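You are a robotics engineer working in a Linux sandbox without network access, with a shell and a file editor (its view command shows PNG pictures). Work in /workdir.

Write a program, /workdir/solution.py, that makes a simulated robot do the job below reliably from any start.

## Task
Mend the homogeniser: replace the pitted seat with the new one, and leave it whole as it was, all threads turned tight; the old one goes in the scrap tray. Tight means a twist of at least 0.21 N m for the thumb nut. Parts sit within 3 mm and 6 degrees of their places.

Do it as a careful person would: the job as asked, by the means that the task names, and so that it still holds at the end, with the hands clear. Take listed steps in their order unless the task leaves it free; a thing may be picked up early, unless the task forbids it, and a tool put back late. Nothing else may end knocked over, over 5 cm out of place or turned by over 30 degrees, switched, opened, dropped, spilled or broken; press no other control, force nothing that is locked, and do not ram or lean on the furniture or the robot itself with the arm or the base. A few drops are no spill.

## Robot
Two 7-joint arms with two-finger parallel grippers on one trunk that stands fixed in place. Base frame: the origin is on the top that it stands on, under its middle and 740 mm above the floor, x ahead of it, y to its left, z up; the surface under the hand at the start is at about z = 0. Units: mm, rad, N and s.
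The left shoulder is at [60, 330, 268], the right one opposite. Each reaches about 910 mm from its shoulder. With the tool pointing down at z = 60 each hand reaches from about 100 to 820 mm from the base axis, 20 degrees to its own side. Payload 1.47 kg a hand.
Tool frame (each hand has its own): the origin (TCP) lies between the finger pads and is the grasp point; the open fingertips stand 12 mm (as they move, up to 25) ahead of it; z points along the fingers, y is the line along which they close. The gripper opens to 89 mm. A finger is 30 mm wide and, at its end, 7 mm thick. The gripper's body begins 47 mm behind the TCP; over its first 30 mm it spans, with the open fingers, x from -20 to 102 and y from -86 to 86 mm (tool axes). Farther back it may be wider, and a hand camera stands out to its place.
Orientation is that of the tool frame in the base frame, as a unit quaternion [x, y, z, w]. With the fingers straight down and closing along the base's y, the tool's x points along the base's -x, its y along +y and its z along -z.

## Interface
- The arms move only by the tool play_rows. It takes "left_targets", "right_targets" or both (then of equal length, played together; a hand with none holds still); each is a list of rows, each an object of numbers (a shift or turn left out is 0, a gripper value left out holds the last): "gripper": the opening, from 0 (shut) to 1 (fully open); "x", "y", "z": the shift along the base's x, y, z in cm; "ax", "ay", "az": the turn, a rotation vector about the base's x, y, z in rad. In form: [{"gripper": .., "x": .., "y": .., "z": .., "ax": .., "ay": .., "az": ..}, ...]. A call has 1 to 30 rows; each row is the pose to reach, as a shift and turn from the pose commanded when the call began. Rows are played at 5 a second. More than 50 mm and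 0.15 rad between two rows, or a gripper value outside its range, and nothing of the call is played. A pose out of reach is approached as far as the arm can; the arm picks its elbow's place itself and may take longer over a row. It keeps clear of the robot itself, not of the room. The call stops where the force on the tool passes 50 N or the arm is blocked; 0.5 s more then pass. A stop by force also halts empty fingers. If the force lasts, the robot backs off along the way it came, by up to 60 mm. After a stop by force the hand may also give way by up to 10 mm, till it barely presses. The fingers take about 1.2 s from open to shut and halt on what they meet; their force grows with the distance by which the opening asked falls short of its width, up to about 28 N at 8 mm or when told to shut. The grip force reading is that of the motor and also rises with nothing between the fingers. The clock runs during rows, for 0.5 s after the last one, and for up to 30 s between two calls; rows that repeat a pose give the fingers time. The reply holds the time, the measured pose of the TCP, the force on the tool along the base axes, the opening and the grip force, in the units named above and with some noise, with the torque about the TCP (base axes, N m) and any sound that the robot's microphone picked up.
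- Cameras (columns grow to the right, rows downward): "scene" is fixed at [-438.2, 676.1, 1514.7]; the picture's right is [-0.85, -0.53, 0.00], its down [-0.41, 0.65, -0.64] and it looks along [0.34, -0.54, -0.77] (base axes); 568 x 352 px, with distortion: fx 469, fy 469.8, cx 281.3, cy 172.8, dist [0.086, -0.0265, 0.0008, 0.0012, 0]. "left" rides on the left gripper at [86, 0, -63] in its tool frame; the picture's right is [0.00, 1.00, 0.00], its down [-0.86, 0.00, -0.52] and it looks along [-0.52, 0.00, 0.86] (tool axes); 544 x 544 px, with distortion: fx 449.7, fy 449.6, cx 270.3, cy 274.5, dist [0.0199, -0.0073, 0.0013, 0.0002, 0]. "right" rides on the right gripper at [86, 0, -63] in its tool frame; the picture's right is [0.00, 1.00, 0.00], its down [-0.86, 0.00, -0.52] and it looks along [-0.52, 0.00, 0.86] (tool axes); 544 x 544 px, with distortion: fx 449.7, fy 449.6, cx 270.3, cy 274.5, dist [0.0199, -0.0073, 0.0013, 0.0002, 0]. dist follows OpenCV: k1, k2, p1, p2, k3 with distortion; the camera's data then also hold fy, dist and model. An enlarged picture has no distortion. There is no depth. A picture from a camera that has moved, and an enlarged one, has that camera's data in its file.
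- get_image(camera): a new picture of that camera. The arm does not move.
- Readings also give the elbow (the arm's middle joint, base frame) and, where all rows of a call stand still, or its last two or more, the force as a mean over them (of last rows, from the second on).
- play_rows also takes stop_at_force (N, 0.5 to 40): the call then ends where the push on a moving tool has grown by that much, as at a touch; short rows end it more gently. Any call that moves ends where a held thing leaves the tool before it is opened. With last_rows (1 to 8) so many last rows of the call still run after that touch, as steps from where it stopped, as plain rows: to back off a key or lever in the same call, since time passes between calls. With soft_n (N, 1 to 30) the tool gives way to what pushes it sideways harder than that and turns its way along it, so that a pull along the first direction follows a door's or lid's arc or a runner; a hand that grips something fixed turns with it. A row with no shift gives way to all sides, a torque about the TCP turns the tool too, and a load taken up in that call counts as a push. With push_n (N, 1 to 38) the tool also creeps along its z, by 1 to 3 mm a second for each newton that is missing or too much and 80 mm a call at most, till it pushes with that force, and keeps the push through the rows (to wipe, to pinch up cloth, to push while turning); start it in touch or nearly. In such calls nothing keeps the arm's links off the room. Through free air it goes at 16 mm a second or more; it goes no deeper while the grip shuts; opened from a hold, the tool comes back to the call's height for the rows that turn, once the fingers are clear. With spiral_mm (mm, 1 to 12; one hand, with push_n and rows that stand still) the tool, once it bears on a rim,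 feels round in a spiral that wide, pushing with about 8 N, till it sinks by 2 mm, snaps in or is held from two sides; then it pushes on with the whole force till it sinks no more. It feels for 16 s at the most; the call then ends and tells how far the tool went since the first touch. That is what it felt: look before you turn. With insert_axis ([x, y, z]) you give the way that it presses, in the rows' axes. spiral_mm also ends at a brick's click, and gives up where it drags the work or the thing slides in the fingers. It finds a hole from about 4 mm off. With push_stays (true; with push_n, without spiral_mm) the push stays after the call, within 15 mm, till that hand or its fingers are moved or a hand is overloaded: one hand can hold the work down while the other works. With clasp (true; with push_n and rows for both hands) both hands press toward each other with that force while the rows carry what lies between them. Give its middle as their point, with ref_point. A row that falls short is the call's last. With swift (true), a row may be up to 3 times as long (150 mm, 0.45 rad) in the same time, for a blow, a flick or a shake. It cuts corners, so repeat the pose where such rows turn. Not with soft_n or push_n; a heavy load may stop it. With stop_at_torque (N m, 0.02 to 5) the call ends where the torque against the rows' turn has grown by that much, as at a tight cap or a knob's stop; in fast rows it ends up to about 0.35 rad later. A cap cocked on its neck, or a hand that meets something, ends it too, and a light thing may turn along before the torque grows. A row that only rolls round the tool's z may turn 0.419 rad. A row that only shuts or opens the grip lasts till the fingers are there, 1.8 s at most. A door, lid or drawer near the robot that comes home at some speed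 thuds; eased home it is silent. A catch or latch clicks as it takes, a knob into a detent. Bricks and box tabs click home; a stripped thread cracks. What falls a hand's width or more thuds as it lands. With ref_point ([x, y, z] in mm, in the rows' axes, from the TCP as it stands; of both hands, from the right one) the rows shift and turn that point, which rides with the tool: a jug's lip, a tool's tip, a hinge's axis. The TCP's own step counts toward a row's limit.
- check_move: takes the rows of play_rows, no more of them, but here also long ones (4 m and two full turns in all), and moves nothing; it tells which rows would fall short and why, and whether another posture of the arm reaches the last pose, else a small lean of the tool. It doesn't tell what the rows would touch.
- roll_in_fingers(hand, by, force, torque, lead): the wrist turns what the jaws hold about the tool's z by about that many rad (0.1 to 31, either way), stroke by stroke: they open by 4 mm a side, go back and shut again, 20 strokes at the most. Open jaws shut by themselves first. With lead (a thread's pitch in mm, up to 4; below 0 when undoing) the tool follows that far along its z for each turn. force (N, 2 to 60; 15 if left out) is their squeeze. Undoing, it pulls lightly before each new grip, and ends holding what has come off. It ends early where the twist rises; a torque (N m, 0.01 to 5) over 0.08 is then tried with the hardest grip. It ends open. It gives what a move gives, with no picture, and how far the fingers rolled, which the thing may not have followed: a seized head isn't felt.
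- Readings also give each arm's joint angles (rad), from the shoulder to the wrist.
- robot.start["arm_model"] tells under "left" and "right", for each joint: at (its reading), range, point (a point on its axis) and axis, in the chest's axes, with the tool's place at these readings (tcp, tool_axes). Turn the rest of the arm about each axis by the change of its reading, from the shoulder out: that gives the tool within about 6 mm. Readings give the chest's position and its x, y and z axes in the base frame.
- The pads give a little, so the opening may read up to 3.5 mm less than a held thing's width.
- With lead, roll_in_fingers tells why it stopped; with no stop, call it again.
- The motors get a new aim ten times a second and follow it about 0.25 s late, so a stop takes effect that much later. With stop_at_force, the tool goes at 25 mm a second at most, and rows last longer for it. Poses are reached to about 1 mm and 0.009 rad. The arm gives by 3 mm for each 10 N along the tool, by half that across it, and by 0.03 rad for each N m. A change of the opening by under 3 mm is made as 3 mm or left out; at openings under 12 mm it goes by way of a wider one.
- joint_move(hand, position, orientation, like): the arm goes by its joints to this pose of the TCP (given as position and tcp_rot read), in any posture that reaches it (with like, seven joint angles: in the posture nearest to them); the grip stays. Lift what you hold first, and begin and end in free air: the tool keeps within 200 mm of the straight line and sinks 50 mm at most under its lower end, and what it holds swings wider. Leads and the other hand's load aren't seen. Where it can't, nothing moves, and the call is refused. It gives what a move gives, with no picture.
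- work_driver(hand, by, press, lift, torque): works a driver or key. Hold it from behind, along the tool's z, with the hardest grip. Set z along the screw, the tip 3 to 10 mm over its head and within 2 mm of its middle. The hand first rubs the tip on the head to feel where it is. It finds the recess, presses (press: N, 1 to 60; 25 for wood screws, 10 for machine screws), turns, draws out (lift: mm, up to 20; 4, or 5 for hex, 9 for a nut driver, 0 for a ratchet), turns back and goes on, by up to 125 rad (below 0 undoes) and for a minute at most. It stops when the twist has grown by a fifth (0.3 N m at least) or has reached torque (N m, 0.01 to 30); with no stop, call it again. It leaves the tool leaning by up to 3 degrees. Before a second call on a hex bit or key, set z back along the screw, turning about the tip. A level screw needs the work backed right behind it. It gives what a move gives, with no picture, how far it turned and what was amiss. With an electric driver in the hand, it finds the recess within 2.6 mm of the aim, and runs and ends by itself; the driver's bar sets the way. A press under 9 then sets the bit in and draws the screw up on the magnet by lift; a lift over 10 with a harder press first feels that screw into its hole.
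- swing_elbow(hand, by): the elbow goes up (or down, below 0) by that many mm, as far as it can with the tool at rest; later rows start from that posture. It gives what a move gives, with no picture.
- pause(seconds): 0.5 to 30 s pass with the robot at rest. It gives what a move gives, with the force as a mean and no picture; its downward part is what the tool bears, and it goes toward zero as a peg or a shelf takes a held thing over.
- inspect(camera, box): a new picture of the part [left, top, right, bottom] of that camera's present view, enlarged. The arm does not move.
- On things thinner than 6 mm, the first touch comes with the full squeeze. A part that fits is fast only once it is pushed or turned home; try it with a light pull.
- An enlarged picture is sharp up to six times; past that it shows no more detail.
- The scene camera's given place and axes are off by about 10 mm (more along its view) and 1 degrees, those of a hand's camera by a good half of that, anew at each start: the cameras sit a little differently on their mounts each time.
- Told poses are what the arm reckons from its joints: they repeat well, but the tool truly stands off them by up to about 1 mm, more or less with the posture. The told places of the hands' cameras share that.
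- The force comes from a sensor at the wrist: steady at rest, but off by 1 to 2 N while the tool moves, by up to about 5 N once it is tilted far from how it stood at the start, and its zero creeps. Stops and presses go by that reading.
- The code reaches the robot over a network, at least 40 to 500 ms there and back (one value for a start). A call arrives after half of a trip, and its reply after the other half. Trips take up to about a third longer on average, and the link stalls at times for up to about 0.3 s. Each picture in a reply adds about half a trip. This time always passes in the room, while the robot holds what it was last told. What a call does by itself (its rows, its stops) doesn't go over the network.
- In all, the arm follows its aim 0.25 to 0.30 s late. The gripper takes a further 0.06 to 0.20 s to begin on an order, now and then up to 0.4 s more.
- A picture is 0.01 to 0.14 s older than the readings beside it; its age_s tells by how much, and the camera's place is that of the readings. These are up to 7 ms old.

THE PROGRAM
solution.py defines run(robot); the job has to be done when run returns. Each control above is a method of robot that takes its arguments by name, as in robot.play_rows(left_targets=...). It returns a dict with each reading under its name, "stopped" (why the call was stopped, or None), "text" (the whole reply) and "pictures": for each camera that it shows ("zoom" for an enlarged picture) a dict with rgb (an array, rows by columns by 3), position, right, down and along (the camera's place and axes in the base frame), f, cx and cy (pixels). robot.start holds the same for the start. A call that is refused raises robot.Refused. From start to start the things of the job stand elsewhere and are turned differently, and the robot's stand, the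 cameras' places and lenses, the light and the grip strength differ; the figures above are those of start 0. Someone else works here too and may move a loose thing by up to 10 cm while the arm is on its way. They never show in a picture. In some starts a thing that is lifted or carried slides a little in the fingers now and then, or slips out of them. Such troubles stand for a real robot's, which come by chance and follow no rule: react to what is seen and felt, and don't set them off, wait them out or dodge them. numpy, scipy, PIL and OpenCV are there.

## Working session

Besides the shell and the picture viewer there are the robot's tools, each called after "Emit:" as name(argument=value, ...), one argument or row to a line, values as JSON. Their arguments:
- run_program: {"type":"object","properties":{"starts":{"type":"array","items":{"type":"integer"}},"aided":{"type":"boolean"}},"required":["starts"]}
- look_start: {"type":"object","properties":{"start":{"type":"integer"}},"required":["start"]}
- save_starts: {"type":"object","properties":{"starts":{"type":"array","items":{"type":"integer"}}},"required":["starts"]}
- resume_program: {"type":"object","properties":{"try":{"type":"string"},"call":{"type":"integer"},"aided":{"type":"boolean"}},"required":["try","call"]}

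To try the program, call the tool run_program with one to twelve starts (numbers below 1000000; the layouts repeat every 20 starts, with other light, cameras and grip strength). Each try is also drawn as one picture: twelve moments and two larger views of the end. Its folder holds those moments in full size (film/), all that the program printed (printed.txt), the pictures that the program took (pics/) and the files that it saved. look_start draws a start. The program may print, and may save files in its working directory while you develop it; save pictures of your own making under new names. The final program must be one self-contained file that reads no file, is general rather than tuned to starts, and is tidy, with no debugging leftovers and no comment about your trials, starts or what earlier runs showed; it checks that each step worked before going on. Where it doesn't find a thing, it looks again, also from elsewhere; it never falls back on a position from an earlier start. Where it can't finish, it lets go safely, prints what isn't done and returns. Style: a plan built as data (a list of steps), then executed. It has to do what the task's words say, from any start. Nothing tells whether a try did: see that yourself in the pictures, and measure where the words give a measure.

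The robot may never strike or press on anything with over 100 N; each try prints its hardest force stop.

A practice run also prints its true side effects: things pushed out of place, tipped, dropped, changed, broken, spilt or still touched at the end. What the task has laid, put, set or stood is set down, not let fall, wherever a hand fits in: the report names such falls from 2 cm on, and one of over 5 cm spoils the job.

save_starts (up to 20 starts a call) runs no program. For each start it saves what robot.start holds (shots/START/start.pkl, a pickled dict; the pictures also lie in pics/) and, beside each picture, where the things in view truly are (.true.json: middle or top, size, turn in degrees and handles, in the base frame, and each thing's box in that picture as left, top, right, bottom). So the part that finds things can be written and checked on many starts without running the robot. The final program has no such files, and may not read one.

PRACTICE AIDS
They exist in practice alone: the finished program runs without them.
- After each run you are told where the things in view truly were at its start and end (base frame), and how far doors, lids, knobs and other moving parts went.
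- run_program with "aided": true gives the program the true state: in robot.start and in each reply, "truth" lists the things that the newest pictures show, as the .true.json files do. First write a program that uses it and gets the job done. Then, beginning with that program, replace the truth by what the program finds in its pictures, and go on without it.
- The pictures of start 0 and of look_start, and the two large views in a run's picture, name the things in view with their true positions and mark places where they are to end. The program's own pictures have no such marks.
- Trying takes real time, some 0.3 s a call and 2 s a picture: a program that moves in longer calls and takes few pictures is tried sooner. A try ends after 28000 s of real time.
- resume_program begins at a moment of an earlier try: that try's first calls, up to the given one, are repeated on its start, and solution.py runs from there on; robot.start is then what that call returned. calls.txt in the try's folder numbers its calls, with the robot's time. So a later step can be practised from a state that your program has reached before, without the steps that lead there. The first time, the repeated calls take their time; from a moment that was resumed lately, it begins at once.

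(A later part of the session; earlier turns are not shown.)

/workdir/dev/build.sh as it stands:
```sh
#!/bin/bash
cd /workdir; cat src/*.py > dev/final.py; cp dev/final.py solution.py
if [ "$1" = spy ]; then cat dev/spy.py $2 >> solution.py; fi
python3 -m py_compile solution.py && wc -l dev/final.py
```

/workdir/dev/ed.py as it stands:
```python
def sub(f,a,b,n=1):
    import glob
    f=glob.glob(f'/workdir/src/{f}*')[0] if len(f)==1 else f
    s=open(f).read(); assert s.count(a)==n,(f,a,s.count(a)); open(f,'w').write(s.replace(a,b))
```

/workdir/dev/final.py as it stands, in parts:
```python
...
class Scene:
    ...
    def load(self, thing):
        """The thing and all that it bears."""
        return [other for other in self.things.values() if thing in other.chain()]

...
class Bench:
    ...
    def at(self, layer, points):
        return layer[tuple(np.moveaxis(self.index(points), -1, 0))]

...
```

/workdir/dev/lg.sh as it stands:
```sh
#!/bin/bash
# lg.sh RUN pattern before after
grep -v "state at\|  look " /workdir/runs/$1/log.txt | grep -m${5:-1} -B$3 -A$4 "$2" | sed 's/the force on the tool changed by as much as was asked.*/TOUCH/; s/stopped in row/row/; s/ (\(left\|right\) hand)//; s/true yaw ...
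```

```bash
cd /workdir; W=230 dev/lg.sh 043_start1 "PRINT do 4: the fingers met" 75 40
```

```text
 475.5 see first nut 0.53 (164.3,-296.4,0.0 y78.0 t0.0) err [ 0.3 -1.4 -5.5] ty -25.0 tilt 90 
 475.5 see first nut 0.76 (167.7,-284.8,14.4 y-118.9 t90.0) err [0.1 2.5 0.4] ty -25.0 tilt 90 
 475.5 see first nut 0.11 (309.1,-154.2,105.3 y-74.1 t0.0) err [ 22.1 -77.2 -0.2] ty -74.0 tilt 0 
 487.7 #230 r play21 [328.9,-620.6,399.7] h0 F[-0.6,0.6,-0.8] Tz-0.02 g88.8 J[8,-22,-43,103,-15,93,-33] 
 487.7 CHECK left hand would fall short: row 24, 25, 26 (row 24: the arm would meet the other arm; short by 4.0 mm and 0.0 rad; no clear posture reaches the last pose from here)
 487.7 CHECK left hand would fall short: row 24, 25, 26 (row 24: the arm would meet the other arm; short by 4.0 mm and 0.0 rad; no clear posture reaches the last pose from here)
 487.7 CHECK left hand would fall short: row 24, 25, 26 (row 24: the arm would meet the other arm; short by 4.0 mm and 0.0 rad; no clear posture reaches the last pose from here)
 487.7 CHECK left hand would fall short: row 24, 25, 26 (row 24: the arm would meet the other arm; short by 4.0 mm and 0.0 rad; no clear posture reaches the last pose from here)
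 487.7 CHECK left hand would fall short: row 24, 25, 26 (row 24: the arm would meet the other arm; short by 4.0 mm and 0.0 rad; no clear posture reaches the last pose from here)
 487.7 CHECK left hand would fall short: row 24, 25, 26 (row 24: the arm would meet the other arm; short by 4.0 mm and 0.0 rad; no clear posture reaches the last pose from here)
 487.7 CHECK left hand would fall short: row 24, 25, 26 (row 24: the arm would meet the other arm; short by 5.0 mm and 0.0 rad; no clear posture reaches the last pose from here)
 487.7 CHECK left hand would fall short: row 24, 25, 26 (row 24: the arm would meet the other arm; short by 5.0 mm and 0.0 rad; no clear posture reaches the last pose from here)
 487.7 CHECK left hand would fall short: row 24, 25, 26 (row 24: the arm would meet the other arm; short by 5.0 mm and 0.0 rad; no clear posture reaches the last pose from here)
 487.7 CHECK left hand would fall short: row 25, 26 (row 25: the arm would meet the other arm; short by 88.0 mm and 0.0 rad; no clear posture reaches the last pose from here)
 487.7 CHECK left hand would fall short: row 25, 26 (row 25: the arm would meet the other arm; short by 88.0 mm and 0.0 rad; no clear posture reaches the last pose from here)
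 487.7 CHECK left hand would fall short: row 25, 26 (row 25: the arm would meet the other arm; short by 88.0 mm and 0.0 rad; no clear posture reaches the last pose from here)
 487.7 CHECK left hand would fall short: row 10, 11, 12, 13, 14, 22, 23, 24, 25, 26 (row 10: the arm would meet the robot's body; short by 19.0 mm and 0.017 rad; no clear posture reaches the last pose from here)
 487.7 CHECK left hand would fall short: row 9, 22, 23, 24, 25, 26 (row 9: the arm would meet the robot's body; short by 11.0 mm and 0.017 rad; no clear posture reaches the last pose from here)
 487.7 CHECK left hand would fall short: row 10, 11, 12, 13, 14, 15, 16, 17, 18, 19, 20, 21, 22, 23, 24, 25, 26 (row 10: the arm would meet the robot's body; short by 39.0 mm and 0.0 rad; no clear posture reaches 
 498.2 #247 l play30 [240.4,37.6,313.2] h0 F[0.9,-0.4,0.8] Tz0.01 g88.8 J[4,-52,44,134,24,75,36] 
 503.8 #248 l play19 [189.8,-292.7,260.3] h0 F[1.4,-0.6,1.3] Tz0.03 g88.8 J[72,33,23,71,-38,81,99] 
 503.8 see first nut 0.24 (175.3,-304.7,0.0 y-118.9 t0.0) err [11.3 -9.7 -5.5] ty -25.0 tilt 90 
 503.8 see first nut 0.30 (157.9,-294.2,14.4 y62.7 t90.0) err [-14. 3.9 0.4] ty -25.0 tilt 90 
 503.8 see first nut 0.46 (299.1,-189.4,19.2 y22.8 t73.3) err [ 20. -110.3 -92.3] ty -74.0 tilt 0 
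 503.8 see first nut 0.05 (309.0,-155.0,105.2 y-74.1 t0.0) err [ 22. -78. -0.3] ty -74.0 tilt 0 
 520.1 #251 l play30 [272.9,251.2,345.7] h-0 F[0.9,-0.6,0.5] Tz0.01 g88.8 J[51,-61,-13,142,-18,90,43] 
 524.6 #252 l play19 [330.1,620.0,400.1] h-0 F[1.0,-0.2,0.9] Tz0.0 g88.8 J[55,-56,-53,99,-46,114,-4] 
 526.8 #253 l swin0 [330.2,619.8,399.4] h-0 F[0.9,-0.8,0.6] Tz0.01 g88.8 J[-32,-15,-13,104,-3,91,-44] ['left: row 1']
 532.6 #255 r play24 [306.4,-187.4,172.5] h75 F[-0.8,0.0,-0.4] Tz-0.01 g46.8 J[39,-34,-9,157,-6,58,-39] 
 532.6 see first nut 0.25 (139.1,-277.7,0.0 y22.8 t0.0) err [-24.9 17.3 -5.5] ty -25.0 tilt 90 
 532.6 see first nut 0.33 (152.6,-284.5,14.4 y-45.4 t90.0) err [-17.3 16.7 0.4] ty -25.0 tilt 90 
 532.6 see first nut 0.18 (340.3,-176.3,22.9 y23.6 t96.0) err [ 45.6 -102.7 -92. ] ty -74.0 tilt 0 
 532.6 see first nut 0.29 (309.1,-154.0,102.4 y-74.1 t0.0) err [ 22.1 -77. -3.1] ty -74.0 tilt 0 
 551.6 #258 r play21 [266.2,-188.0,259.6] h-0 F[-0.5,0.3,-1.0] Tz-0.03 g88.8 J[23,-72,21,165,7,64,32] 
 551.6 see first nut 0.30 (152.2,-299.9,-0.0 y22.8 t0.0) err [-11.8 -4.9 -5.5] ty -25.0 tilt 90 
 551.6 see first nut 0.39 (152.8,-316.6,14.4 y-128.0 t90.0) err [ -7.7 -13.8 0.4] ty -25.0 tilt 90 
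 551.6 see first nut 0.36 (245.3,-141.8,22.9 y-160.6 t95.8) err [-33.6 -62.3 -92. ] ty -74.0 tilt 0 
 551.6 see first nut 0.17 (309.0,-156.3,115.8 y-74.1 t0.0) err [ 22. -79.3 10.3] ty -74.0 tilt 0 
 551.6 CHECK right hand would fall short: row 16, 17 (row 16: the arm would meet the robot's body; short by 90.0 mm and 0.035 rad; no clear posture reaches the last pose from here)
 551.6 CHECK right hand would fall short: row 15, 16, 17 (row 15: the arm would meet the robot's body; short by 3.0 mm and 0.052 rad; no clear posture reaches the last pose from here)
 551.6 CHECK right hand would fall short: row 15, 16, 17 (row 15: the arm would meet the robot's body; short by 12.0 mm and 0.017 rad; no clear posture reaches the last pose from here)
 551.6 CHECK right hand would fall short: row 15, 16, 17 (row 15: the arm would meet the robot's body; short by 6.0 mm and 0.052 rad; no clear posture reaches the last pose from here)
 551.6 CHECK right hand would fall short: row 15, 16, 17 (row 15: the arm would meet the robot's body; short by 9.0 mm and 0.07 rad; no clear posture reaches the last pose from here)
 551.6 CHECK right hand would fall short: row 15, 16, 17 (row 15: the arm would meet the robot's body; short by 9.0 mm and 0.0 rad; no clear posture reaches the last pose from here)
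 551.6 CHECK right hand would fall short: row 15, 16, 17 (row 15: the arm would meet the robot's body; short by 11.0 mm and 0.052 rad; no clear posture reaches the last pose from here)
 551.6 CHECK right hand would fall short: row 16, 17, 18 (row 16: the arm would meet the robot's body; short by 11.0 mm and 0.035 rad; no clear posture reaches the last pose from here)
 551.6 CHECK right hand would fall short: row 16, 17, 18 (row 16: the arm would meet the robot's body; short by 4.0 mm and 0.052 rad; no clear posture reaches the last pose from here)
 551.6 CHECK right hand would fall short: row 16, 17, 18 (row 16: the arm would meet the robot's body; short by 15.0 mm and 0.017 rad; no clear posture reaches the last pose from here)
 551.6 CHECK right hand would fall short: row 16, 17, 18 (row 16: the arm would meet the robot's body; short by 7.0 mm and 0.017 rad; no clear posture reaches the last pose from here)
 551.6 CHECK right hand would fall short: row 14, 15, 16, 17, 18 (row 14: the arm would meet the robot's body; short by 11.0 mm and 0.157 rad; no clear posture reaches the last pose from here)
 551.6 CHECK right hand would fall short: row 16, 17, 18 (row 16: the arm would meet the robot's body; short by 8.0 mm and 0.052 rad; no clear posture reaches the last pose from here)
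 551.6 CHECK right hand would fall short: row 16, 17, 18 (row 16: the arm would meet the robot's body; short by 25.0 mm and 0.105 rad; no clear posture reaches the last pose from here)
 551.6 CHECK right hand would fall short: row 15, 16, 17, 18 (row 15: the arm would meet the robot's body; short by 18.0 mm and 0.14 rad; no clear posture reaches the last pose from here)
 568.0 #276 r play10 [189.9,-309.2,259.5] h-0 F[-0.2,-0.1,-0.7] Tz0.0 g88.8 J[-1,-113,6,170,6,98,1] 
 568.0 see first nut 0.27 (174.7,-303.4,0.0 y-128.0 t0.0) err [10.7 -8.4 -5.5] ty -25.0 tilt 90 
 568.0 see first nut 0.36 (157.9,-292.3,14.4 y-173.0 t90.0) err [-14. 6. 0.4] ty -25.0 tilt 90 
 568.0 see first nut 0.41 (335.0,-175.2,11.2 y-107.9 t20.0) err [ 47.2 -101. -94.8] ty -74.0 tilt 0 
 568.0 see first nut 0.00 
 579.8 #279 r play9 [189.6,-178.7,319.4] h-0 F[-0.6,0.1,-1.0] Tz-0.01 g88.8 J[-2,-95,29,152,28,94,12] 
 581.8 #280 r swin0 [189.7,-179.1,319.6] h-0 F[-0.4,0.0,-1.0] Tz-0.01 g88.8 J[63,-71,8,154,-15,86,66] ['right: row 1']
 581.8 see first nut 0.26 (40.5,-20.4,0.0 y-128.0 t0.0) err [-246.5 56.6 -105.5] ty -74.0 tilt 0 
 581.8 see first nut 0.33 (-12.0,-307.5,14.4 y117.0 t90.0) err [-175. -4.1 0.4] ty -25.0 tilt 90 
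 581.8 see first nut 0.50 (258.7,-55.8,31.3 y15.7 t80.7) err [-20.1 22.9 -81.3] ty -74.0 tilt 0 
 581.8 see first nut 0.02 (309.0,-154.0,109.8 y-74.1 t0.0) err [ 22. -77. 4.3] ty -74.0 tilt 0 
 599.1 #283 r play30 [257.3,-69.1,227.7] h119 F[-0.4,0.4,-0.5] Tz-0.01 g47.2 J[111,-47,-48,142,-33,73,-37] 
 600.8 #284 r play5 [266.3,-54.5,189.4] h135 F[-0.5,0.3,-0.3] Tz0.0 g47.2 J[118,-42,-57,143,-37,69,-50] 
 602.5 #285 r swin0 [266.6,-54.1,189.3] h135 F[-0.8,0.0,-0.3] Tz-0.02 g47.2 J[72,-23,-18,145,-8,57,-75] ['right: row 1']
 602.5 see first nut 0.29 (524.7,-290.2,-0.0 y15.7 t0.0) err [ 237.7 -213.2 -105.5] ty -74.0 tilt 0 
 602.5 see first nut 0.47 (529.0,-273.1,5.3 y6.0 t41.0) err [ 247.5 -195.5 -102.3] ty -74.0 tilt 0 
 602.5 see first nut 0.63 (274.5,-46.9,22.9 y13.5 t77.9) err [ -4.5 32.4 -89.3] ty -74.0 tilt 0 
 602.5 see first nut 0.02 (308.9,-154.1,102.5 y-74.1 t0.0) err [ 21.9 -77.1 -3. ] ty -74.0 tilt 0 
 617.7 #288 r play8 [282.0,-44.6,188.9] h105 F[-0.9,0.1,-0.5] Tz0.0 g53.2 J[67,-19,-14,142,-5,56,-48] 
 618.9 #289 r play2 [281.8,-45.0,155.3] h105 F[-0.9,0.3,-0.3] Tz0.0 g53.2 J[67,-16,-14,145,-5,50,-49] 
 625.6 #290 r play30 [282.2,-45.2,80.4] h105 F[-1.3,0.3,-0.2] Tz-0.02 g53.2 J[66,-5,-15,150,-2,35,-51] 
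 627.0 #291 r play18 [282.4,-44.9,76.3] h105 F[-0.7,0.5,-0.1] Tz-0.01 g53.2 J[66,-4,-15,150,-2,34,-52] row 4: TOUCH
 627.0 PRINT do 4: the fingers met something on their way to the first nut
 627.0 STEP free_hand cpu 181
 628.3 #292 r play1 [282.3,-45.0,76.3] h105 F[-1.0,0.4,-0.3] Tz-0.01 g65.2 J[66,-4,-15,150,-2,34,-52] 
 629.2 #293 r play1 [282.3,-45.0,76.3] h105 F[-0.9,0.2,-0.4] Tz-0.01 g65.2 J[66,-4,-15,150,-2,34,-52] 
 631.9 #294 r play10 [281.5,-45.6,189.8] h105 F[-0.5,0.6,-0.5] Tz-0.01 g65.2 J[65,-19,-12,142,-4,56,-49] 
 636.3 #296 r play17 [282.4,-45.1,189.1] h45 F[-0.9,0.1,-0.5] Tz-0.01 g47.2 J[55,-18,-3,142,-1,56,8] 
 636.3 see first nut 0.26 (51.2,-12.3,-0.0 y13.5 t0.0) err [-235.8 64.7 -105.5] ty -74.0 tilt 0 
 636.3 see first nut 0.00 
 636.3 see first nut 0.00 
 636.3 see first nut 0.08 (308.7,-153.6,103.0 y-74.1 t0.0) err [ 21.7 -76.6 -2.5] ty -74.0 tilt 0 
 652.9 #299 r play14 [241.8,-45.1,259.8] h-0 F[-0.6,-0.6,-1.1] Tz0.04 g88.8 J[45,-39,22,148,-10,57,69] 
 652.9 see first nut 0.21 (47.7,20.6,-0.0 y13.5 t0.0) err [-239.3 97.6 -105.5] ty -74.0 tilt 0 
 652.9 see first nut 0.27 (396.5,130.4,14.4 y54.9 t90.0) err [117.7 209.7 -99.6] ty -74.0 tilt 0 
 652.9 see first nut 0.38 (266.5,-154.4,22.9 y-160.7 t83.3) err [-28.5 -79.8 -90.1] ty -74.0 tilt 0 
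 652.9 see first nut 0.03 (309.0,-154.9,100.4 y-74.1 t0.0) err [ 22. -77.9 -5.1] ty -74.0 tilt 0 
 664.7 #302 r play8 [242.0,85.4,319.7] h-0 F[-0.6,0.1,-0.6] Tz-0.01 g88.8 J[38,-13,35,118,-17,67,80] 
 664.7 see first nut 0.33 (3.7,-39.1,0.0 y13.5 t0.0) err [-160.3 255.9 -5.5] ty -25.0 tilt 90 
 664.7 see first nut 0.36 (-4.9,-61.1,14.4 y-96.3 t90.0) err [-170.7 242.2 0.4] ty -25.0 tilt 90 
 664.7 see first nut 0.38 (263.6,-60.8,19.2 y113.4 t64.4) err [-25.1 23.6 -91.1] ty -74.0 tilt 0 
 664.7 see first nut 0.00 
 676.6 #305 r play14 [241.9,-174.8,319.1] h0 F[-0.5,0.0,-1.4] Tz-0.02 g88.8 J[47,-66,8,154,-12,76,52] 
 676.6 see first nut 0.26 (38.1,8.7,-0.0 y13.5 t0.0) err [-248.9 85.7 -105.5] ty -74.0 tilt 0 
 676.6 see first nut 0.37 (0.3,-293.8,5.3 y113.7 t41.0) err [-165.9 6.3 -2.3] ty -25.0 tilt 90 
 676.6 see first nut 0.44 (332.9,-181.4,22.9 y16.3 t93.3) err [ 37.8 -107. -91.6] ty -74.0 tilt 0 
 676.6 see first nut 0.10 (309.0,-153.9,112.2 y-74.1 t0.0) err [ 22. -76.9 6.7] ty -74.0 tilt 0 
 689.5 #308 r play9 [342.4,-44.5,320.4] h0 F[-0.7,-0.2,-0.9] Tz0.0 g88.8 J[41,-28,12,134,-16,59,59] 
 689.5 see first nut 0.29 (496.3,171.9,-0.0 y13.5 t0.0) err [ 209.3 248.9 -105.5] ty -74.0 tilt 0 
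 689.5 see first nut 0.42 (579.7,171.8,14.4 y-118.2 t90.0) err [284.4 246.9 -99.6] ty -74.0 tilt 0 
 689.5 see first nut 0.28 (286.0,-52.5,110.4 y-166.3 t93.1) err [ 7.2 26.7 -4. ] ty -74.0 tilt 0 
 689.5 see first nut 0.10 (309.0,-154.5,112.5 y-74.1 t0.0) err [ 22. -77.5 7. ] ty -74.0 tilt 0 
 704.4 #311 r play30 [329.5,-621.0,399.8] h0 F[-0.8,0.1,-0.6] Tz0.0 g88.8 J[39,-40,-56,101,-33,102,-16] 
 706.4 #312 r swin0 [329.8,-620.4,400.1] h-0 F[-0.7,-0.2,-0.4] Tz-0.01 g88.8 J[-32,-15,-12,104,-3,91,-44] ['right: row 1']
 713.5 #314 l play30 [570.7,169.1,129.6] h13 F[1.1,-1.0,0.2] Tz0.0 g47.2 J[-5,21,25,109,-11,53,38] 
 713.5 see first nut 0.30 (403.7,109.9,0.0 y-118.2 t0.0) err [ 116.7 186.9 -105.5] ty -74.0 tilt 0 
 713.5 see first nut 0.33 (446.2,253.4,14.4 y-92.3 t90.0) err [157.2 322.1 -99.6] ty -74.0 tilt 0 
 713.5 see first nut 0.00 
 713.5 see first nut 0.00 
 723.6 #317 l play13 [532.8,165.5,268.6] h-0 F[-0.4,-4.4,12.0] Tz-0.06 g90.0 J[-5,-12,26,131,-5,36,25] 
 723.6 see first nut 0.21 (387.6,22.1,-0.0 y-118.2 t0.0) err [ 100.6 99.1 -105.5] ty -74.0 tilt 0 
 723.6 see first nut 0.31 (384.2,20.8,5.3 y22.3 t41.0) err [ 102.4 100. -102.3] ty -74.0 tilt 0 
 723.6 see first nut 0.05 (366.1,300.1,26.0 y162.3 t40.4) err [ 73.8 378.5 -81.5] ty -74.0 tilt 0 
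```

```bash
cd /workdir; W=230 dev/lg.sh 043_start2 "PRINT do 1: the left" 14 6; echo ....;  W=230 dev/lg.sh 043_start2 "PRINT do 2: the right" 8 4
```

```text
 196.2 CHECK left hand would fall short: row 10, 11, 12 (row 10: joint 1, 2 at its end (1 is at the shoulder); short by 2.0 mm and 0.052 rad; another posture of the arm reaches the last pose)
 196.2 CHECK left hand would fall short: row 9, 10, 11, 12 (row 9: joint 1, 2 at its end (1 is at the shoulder); short by 2.0 mm and 0.087 rad; another posture of the arm reaches the last pose)
 196.2 CHECK left hand would fall short: row 8, 9, 10 (row 8: joint 1, 2 at its end (1 is at the shoulder); short by 7.0 mm and 0.052 rad; another posture of the arm reaches the last pose)
 196.2 CHECK left hand would fall short: row 10, 11, 12 (row 10: joint 1, 2 at its end (1 is at the shoulder); short by 7.0 mm and 0.035 rad; another posture of the arm reaches the last pose)
 196.2 CHECK left hand would fall short: row 9, 10, 11, 12 (row 9: joint 1, 2 at its end (1 is at the shoulder); short by 6.0 mm and 0.07 rad; another posture of the arm reaches the last pose)
 196.2 CHECK left hand would fall short: row 10, 11, 12 (row 10: joint 1, 2 at its end (1 is at the shoulder); short by 13.0 mm and 0.052 rad; another posture of the arm reaches the last pose)
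 196.2 CHECK left hand would fall short: row 7, 8, 9, 10 (row 7: the arm would meet the robot's body; short by 11.0 mm and 0.07 rad; another posture of the arm reaches the last pose)
 196.2 CHECK left hand would fall short: row 8, 9, 10, 11, 12, 13, 14 (row 8: the arm would meet the robot's body; short by 7.0 mm and 0.07 rad; another posture of the arm reaches the last pose)
 196.2 CHECK left hand would fall short: row 12, 13, 14 (row 12: joint 1, 2 at its end (1 is at the shoulder); short by 27.0 mm and 0.087 rad; another posture of the arm reaches the last pose)
 196.2 CHECK left hand would fall short: row 11, 12 (row 11: joint 1, 2 at its end (1 is at the shoulder); short by 45.0 mm and 0.087 rad; another posture of the arm reaches the last pose)
 196.2 CHECK left hand would fall short: row 13, 14 (row 13: joint 1, 2 at its end (1 is at the shoulder); short by 44.0 mm and 0.052 rad; another posture of the arm reaches the last pose)
 196.2 CHECK left hand would fall short: row 12, 13, 14 (row 12: joint 1, 2 at its end (1 is at the shoulder); short by 44.0 mm and 0.087 rad; another posture of the arm reaches the last pose)
 196.2 CHECK left hand would fall short: row 14, 15, 16 (row 14: joint 1, 2 at its end (1 is at the shoulder); short by 29.0 mm and 0.087 rad; another posture of the arm reaches the last pose)
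 196.2 CHECK left hand would fall short: row 14, 15, 16 (row 14: joint 1, 2 at its end (1 is at the shoulder); short by 33.0 mm and 0.052 rad; another posture of the arm reaches the last pose)
 196.2 PRINT do 1: the left hand has no way to [208. 78. 130.]
 196.2 STEP free_hand cpu 84
 204.8 #99 l play1 [219.4,74.6,130.0] h-60 F[0.0,0.0,-0.5] Tz0.0 g53.4 J[175,50,-118,155,48,65,-40] 
 205.7 #100 l play1 [219.4,74.6,130.0] h-60 F[-0.1,0.1,-0.7] Tz0.0 g53.4 J[175,50,-118,155,48,65,-40] 
 207.3 #101 l play5 [219.2,74.7,190.3] h-60 F[0.1,0.1,-0.5] Tz0.0 g53.4 J[171,60,-125,149,46,81,-43] 
 208.7 #103 l play3 [219.0,73.2,130.0] h-60 F[0.2,0.0,0.2] Tz0.01 g41.7 J[166,66,-113,153,59,78,-49] 
 209.9 #104 l swin0 [219.3,73.5,130.3] h-60 F[0.3,-0.2,-0.3] Tz0.01 g41.7 J[175,51,-118,155,49,66,-41] ['left: row 1']
....
 312.2 #154 r play8 [199.7,-55.8,129.2] h60 F[0.3,0.3,0.4] Tz-0.01 g41.7 J[32,-27,32,157,19,48,-12] 
 312.2 see new seat 0.83 (199.6,-56.7,0.0 y90.0 t0.0) err [-0.4 -0.7 0. ] ty 33.0 tilt 0 
 315.1 #157 r play8 [199.9,-48.1,129.7] h90 F[0.6,0.3,0.5] Tz-0.04 g41.7 J[30,-8,38,140,-3,65,-21] 
 316.5 #158 r play4 [199.5,-48.1,54.5] h90 F[0.1,0.2,0.6] Tz-0.02 g41.7 J[30,5,38,144,-13,53,-12] 
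 319.2 #159 r play10 [200.0,-48.4,30.2] h90 F[0.3,0.3,0.5] Tz-0.03 g41.7 J[30,9,37,144,-18,49,-8] 
 320.6 #160 r play1 [200.0,-48.5,30.2] h90 F[0.4,0.1,0.8] Tz-0.03 g23.8 J[30,9,37,144,-18,49,-8] 
 322.6 #161 r play7 [199.7,-48.3,63.4] h90 F[0.2,-0.2,-0.2] Tz-0.03 g23.8 J[30,3,39,144,-11,54,-13] 
 328.0 #164 r play22 [197.6,-57.3,77.7] h150 F[-1.9,0.7,1.2] Tz0.02 g23.8 J[40,-5,2,154,46,54,-144] row 22: the force on the tool passed its limit at 50 N (the readin 
 328.0 PRINT do 2: the right hand could not go on (row 22: the force on the tool passed its limit at 50 N (the readings are from after the stop); the commanded pose is now the measured one)
 328.0 STEP free_hand cpu 110
 334.0 #167 r play24 [221.9,-20.2,61.6] h60 F[0.2,0.4,-0.2] Tz-0.01 g23.8 J[30,-5,33,154,5,30,-1] 
 334.0 see new seat 0.37 (223.9,-18.2,35.2 y60.1 t10.3) err [0.1 0.4 5.1] ty 1.0 tilt 21 HELD
 335.8 #169 r play3 [220.0,-19.7,43.5] h60 F[0.4,0.6,-0.3] Tz-0.01 g23.8 J[29,-1,34,154,1,27,2] 
```

```bash
cd /workdir; grep -n "passed its limit" runs/043_start1/log.txt | cut -c1-220; W=200 dev/lg.sh 043_start1 "passed its limit" 12 6 | grep -v CHECK; ls runs/043_start1; cat dev/slips.py
```

```text
421: 823.7   #344 l play24 [555.9,144.7,267.3] h-79 F[0.7,-1.2,0.6] Tz0.01 g47.2 J[-17,14,43,96,-10,74,-51] stopped in row 23 (left hand): the force on the tool passed its limit at 50 N (the reading 
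 788.7 see first nut 0.11 (289.3,295.8,17.0 y-6.8 t12.0) err [ 4.1 372.9 -88.7] ty -74.0 tilt 0 
 788.7 see first nut 0.00 
 800.2 #338 l play14 [345.2,-17.8,320.1] h-0 F[1.2,-1.3,0.9] Tz0.07 g88.8 J[-20,-46,61,124,27,62,30] 
 800.2 see first nut 0.29 (484.7,160.6,-0.0 y-6.5 t0.0) err [ 197.7 237.6 -105.5] ty -74.0 tilt 0 
 800.2 see first nut 0.31 (542.1,175.9,14.4 y-23.1 t90.0) err [247.6 256.9 -99.6] ty -74.0 tilt 0 
 800.2 see first nut 0.31 (266.3,-45.0,11.2 y-106.6 t14.2) err [-21.6 30.1 -94.5] ty -74.0 tilt 0 
 800.2 see first nut 0.06 (309.0,-153.8,101.5 y-74.1 t0.0) err [ 22. -76.8 -4. ] ty -74.0 tilt 0 
 810.9 #341 l play9 [444.4,112.5,319.8] h-0 F[1.0,-1.4,0.7] Tz0.08 g88.8 J[-25,-38,49,132,23,53,12] 
 810.9 see first nut 0.27 (556.9,142.3,0.0 y-6.5 t0.0) err [ 269.9 219.3 -105.5] ty -74.0 tilt 0 
 810.9 see first nut 0.55 (553.7,153.5,14.4 y81.0 t90.0) err [268.5 222.2 -99.6] ty -74.0 tilt 0 
 810.9 see first nut 0.30 (318.2,-29.7,11.2 y33.9 t25.7) err [ 34.2 49.5 -95.1] ty -74.0 tilt 0 
 810.9 see first nut 0.00 
 823.7 #344 l play24 [555.9,144.7,267.3] h-79 F[0.7,-1.2,0.6] Tz0.01 g47.2 J[-17,14,43,96,-10,74,-51] row 23: the force on the tool passed its limit at 50 N (the reading 
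 823.7 see first nut 0.20 (466.7,142.1,-0.0 y81.0 t0.0) err [ 179.7 219.1 -105.5] ty -74.0 tilt 0 
 823.7 see first nut 0.27 (468.7,126.6,14.4 y84.9 t90.0) err [184.5 211.6 -99.6] ty -74.0 tilt 0 
 823.7 see first nut 0.17 (390.3,226.6,2.7 y-40.1 t29.7) err [ 107.1 301.8 -103.9] ty -74.0 tilt 0 
 823.7 see first nut 0.00 
 838.3 #347 l play23 [516.0,145.3,259.2] h-1 F[1.0,-1.2,0.8] Tz0.07 g88.8 J[-28,-18,50,132,8,37,17] 
 838.3 see first nut 0.18 (408.0,141.5,-0.0 y81.0 t0.0) err [ 121. 218.5 -105.5] ty -74.0 tilt 0 
calls.txt
film
film.png
log.pkl
log.txt
pics
printed.txt
solution.py
states.pkl
import glob,re,pickle,numpy as np,collections
N={'block': 'homogeniser block', 'guide': 'valve guide', 'plunger': 'valve plunger', 'spring': 'valve spring', 'first nut': 'thumb nut', 'second nut': 'thumb nut'}
out=collections.defaultdict(list)
for f in sorted(glob.glob('runs/0[1-9]*/log.txt')):
    L=open(f).read().split('\n'); ev=[(i,l) for i,l in enumerate(L) if 'slipped out' in l]
    if not ev: continue
    try: S=pickle.load(open(f[:-3]+'pkl','rb'))
    except Exception: continue
    for i,l in ev:
        t=float(l.split()[0]); name=re.search(r'the ([a-z ]+) slipped',l)[1]
        z=0
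        for p in L[i-1::-1]:
            m=re.search(r'play\d+ \[([-\d.]+), ?([-\d.]+), ?([-\d.]+)\]',p)
            if m: z=float(m[3]); break
        sh=[s for s in S if s['t']>t][:2]
        if not sh or not sh[-1]['truth']: continue
        T=sh[-1]['truth'].get(N.get(name,name),[])
        if not T: continue
        tt=max(T,key=lambda a:a['tilt'])
        out[name if 'nut' not in name else 'nut'].append(f"{f[6:8]}_{f.split('start')[1].split('/')[0]}:z{z:.0f}:t{tt['tilt']}@{tt['centre'][2]:.0f}")
for k,v in out.items(): print(k,' '.join(v))
```

View /workdir/runs/043_start1/film.png

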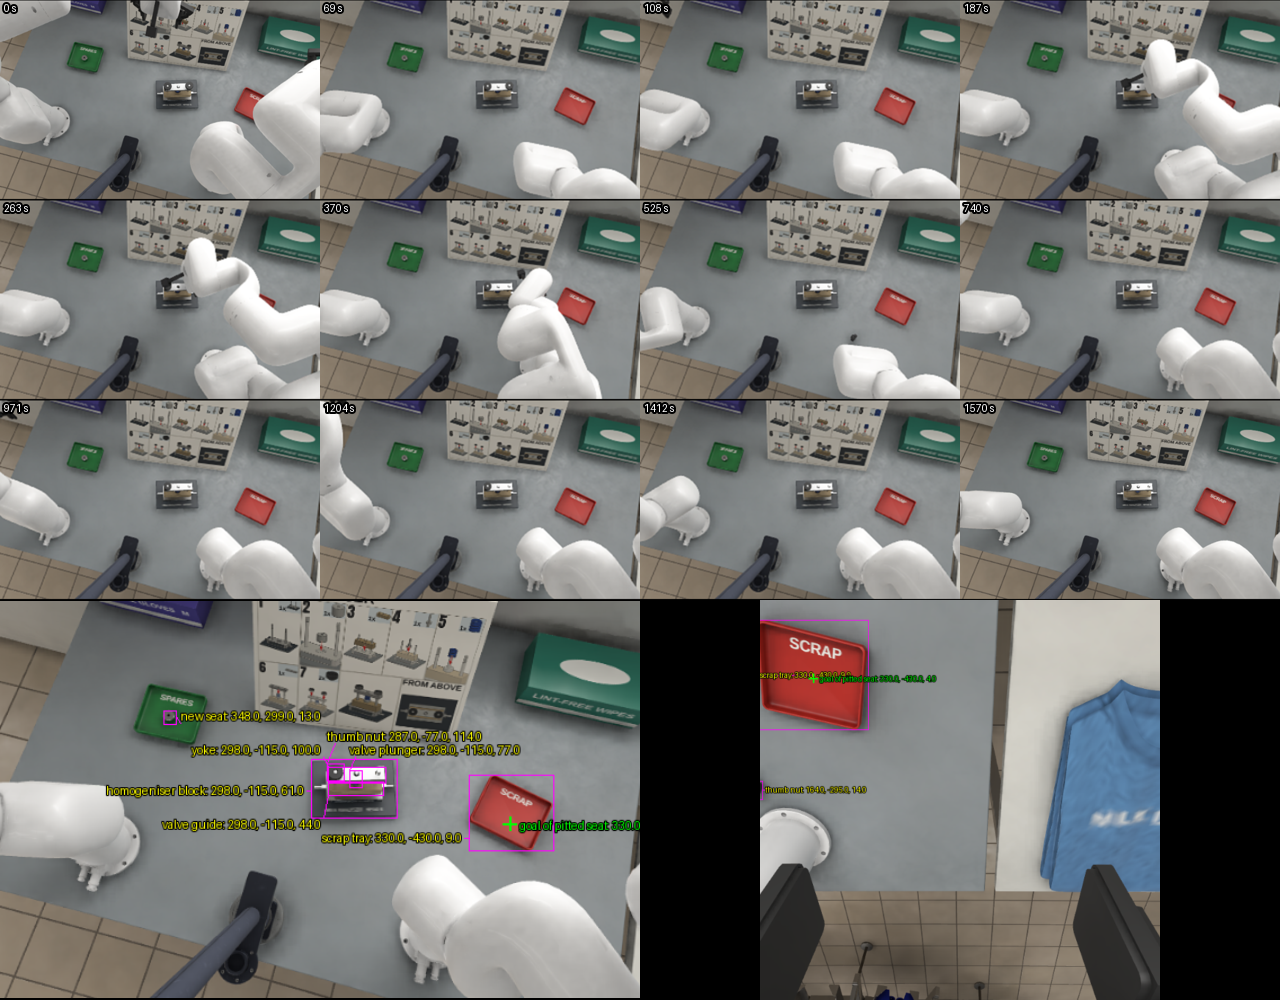

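```bash
cd /workdir; python3 dev/slips.py
```

```text
nut 13_17:z52:t0@9 25_25:z173:t0@9 25_26:z118:t180@9 25_26:z54:t0@9 27_29:z42:t0@114 30_51:z54:t0@9 30_52:z70:t90@14 36_2:z53:t0@9 39_2:z42:t0@9
pitted seat 19_20:z121:t35@38 25_20:z218:t90@12 38_2:z102:t25@37 40_61:z88:t0@33 40_65:z90:t0@33
yoke 25_26:z153:t8@14 29_41:z48:t0@134 29_50:z54:t0@134 30_70:z57:t0@134 40_60:z68:t180@6 40_65:z69:t90@13
guide 25_34:z71:t0@142 30_51:z93:t0@45 30_59:z100:t0@44 30_59:z111:t0@45 30_70:z159:t0@45 37_7:z98:t0@14 40_67:z151:t0@41
new seat 29_47:z62:t0@35 29_48:z74:t0@136 37_7:z57:t0@9
```

```bash
cd /workdir; cat > /tmp/m.py <<'E'
import pickle,numpy as np,cv2,glob
ims=[]
for r in ['043_start1','040_start60','040_start62','040_start63','040_start64','040_start65','040_start67','040_start68']:
    S=pickle.load(open(f'runs/{r}/states.pkl','rb')); st=S[sorted(S)[-1]][1]
    b=np.unpackbits(st['bare'])[:300*500].reshape(300,500)
    im=np.dstack([b*200]*3).astype(np.uint8)
    for n,(on,off) in st['things'].items():
        if on is None and off is not None: cv2.circle(im,(int((off[1,3]+1000)/4),int((off[0,3]+300)/4)),3,(0,0,255),-1)
    if r=='043_start1':
        for x,y in((553,153),(579,171),(164,-295)): cv2.circle(im,(int((y+1000)/4),int((x+300)/4)),3,(0,255,0),-1)
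    im=im[60:280,40:460][::-1,::-1]; ims.append(np.pad(im,((2,2),(2,2),(0,0)),constant_values=90))
cv2.imwrite('/tmp/maps.png',np.vstack([np.hstack(ims[i:i+2]) for i in range(0,8,2)]))
E
python3 /tmp/m.py
```

```text
(no output)
```

View /tmp/maps.png

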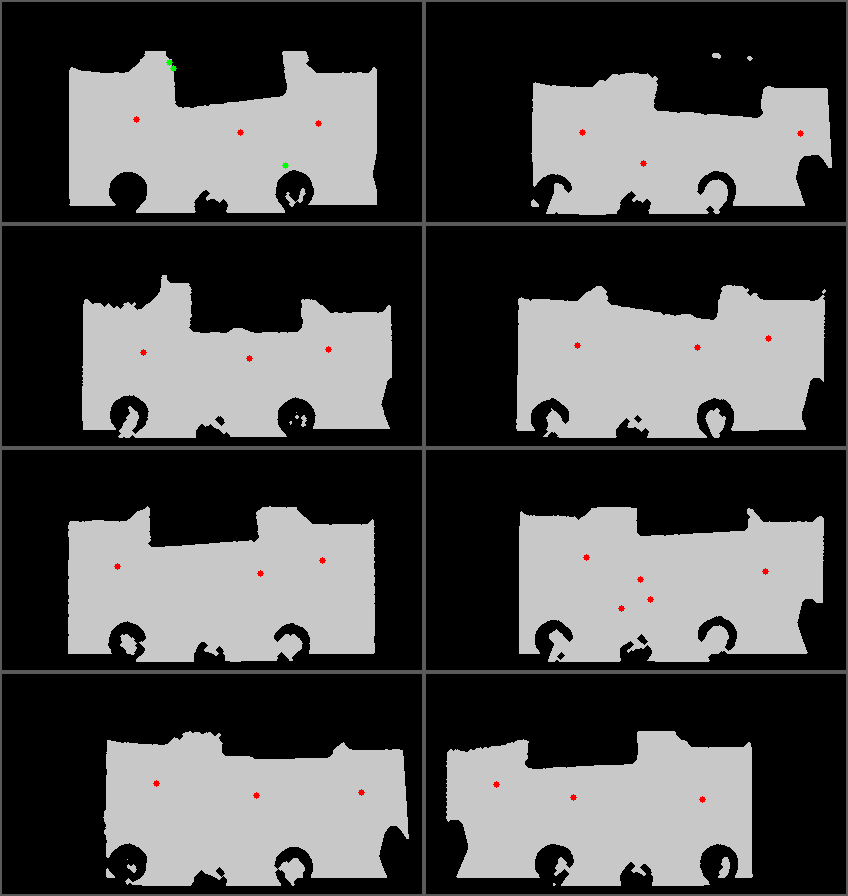

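```bash
cd /workdir; cp -r src dev/src_043; cat > /tmp/e.py <<'E'
import sys; sys.path.insert(0,'/workdir/dev')
from ed import sub
sub('4','''        if thing.base:
            spots = spots[self.bench.at(ndimage.binary_dilation(self.bench.bare, iterations=4), spots)]
''','''        if thing.base:
            spots = spots[self.bench.in_sight(spots, view.eye)]
''')
sub('4','''    def relief(self, things, margin=0.0):''','''    def in_sight(self, spots, eye):
        """Whether the spots lie on the bench with nothing unknown, such as a picture, between them and the eye."""
        shares = np.linspace(0, min(1, self.TALL / eye[2]), 12)[:, None]
        return self.at(ndimage.binary_dilation(self.bare, iterations=4), spots[:, None] * (1 - shares) + eye * shares).all(1)

    def relief(self, things, margin=0.0):''')
sub('4','''        return self.at(ndimage.binary_dilation(self.bare, iterations=4), spots[:, None] * (1 - shares) + eye * shares).all(1)
''','''        rays = spots[:, None] * (1 - shares) + eye * shares
        return self.at(ndimage.binary_dilation(self.bare, iterations=4), rays).all(1)
''')
E
python3 /tmp/e.py; dev/build.sh spy; awk 'length>120' dev/final.py; python3 -m pyflakes dev/final.py 2>&1 | head
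```

```text
1528 dev/final.py
python3.13: No module named pyflakes
```

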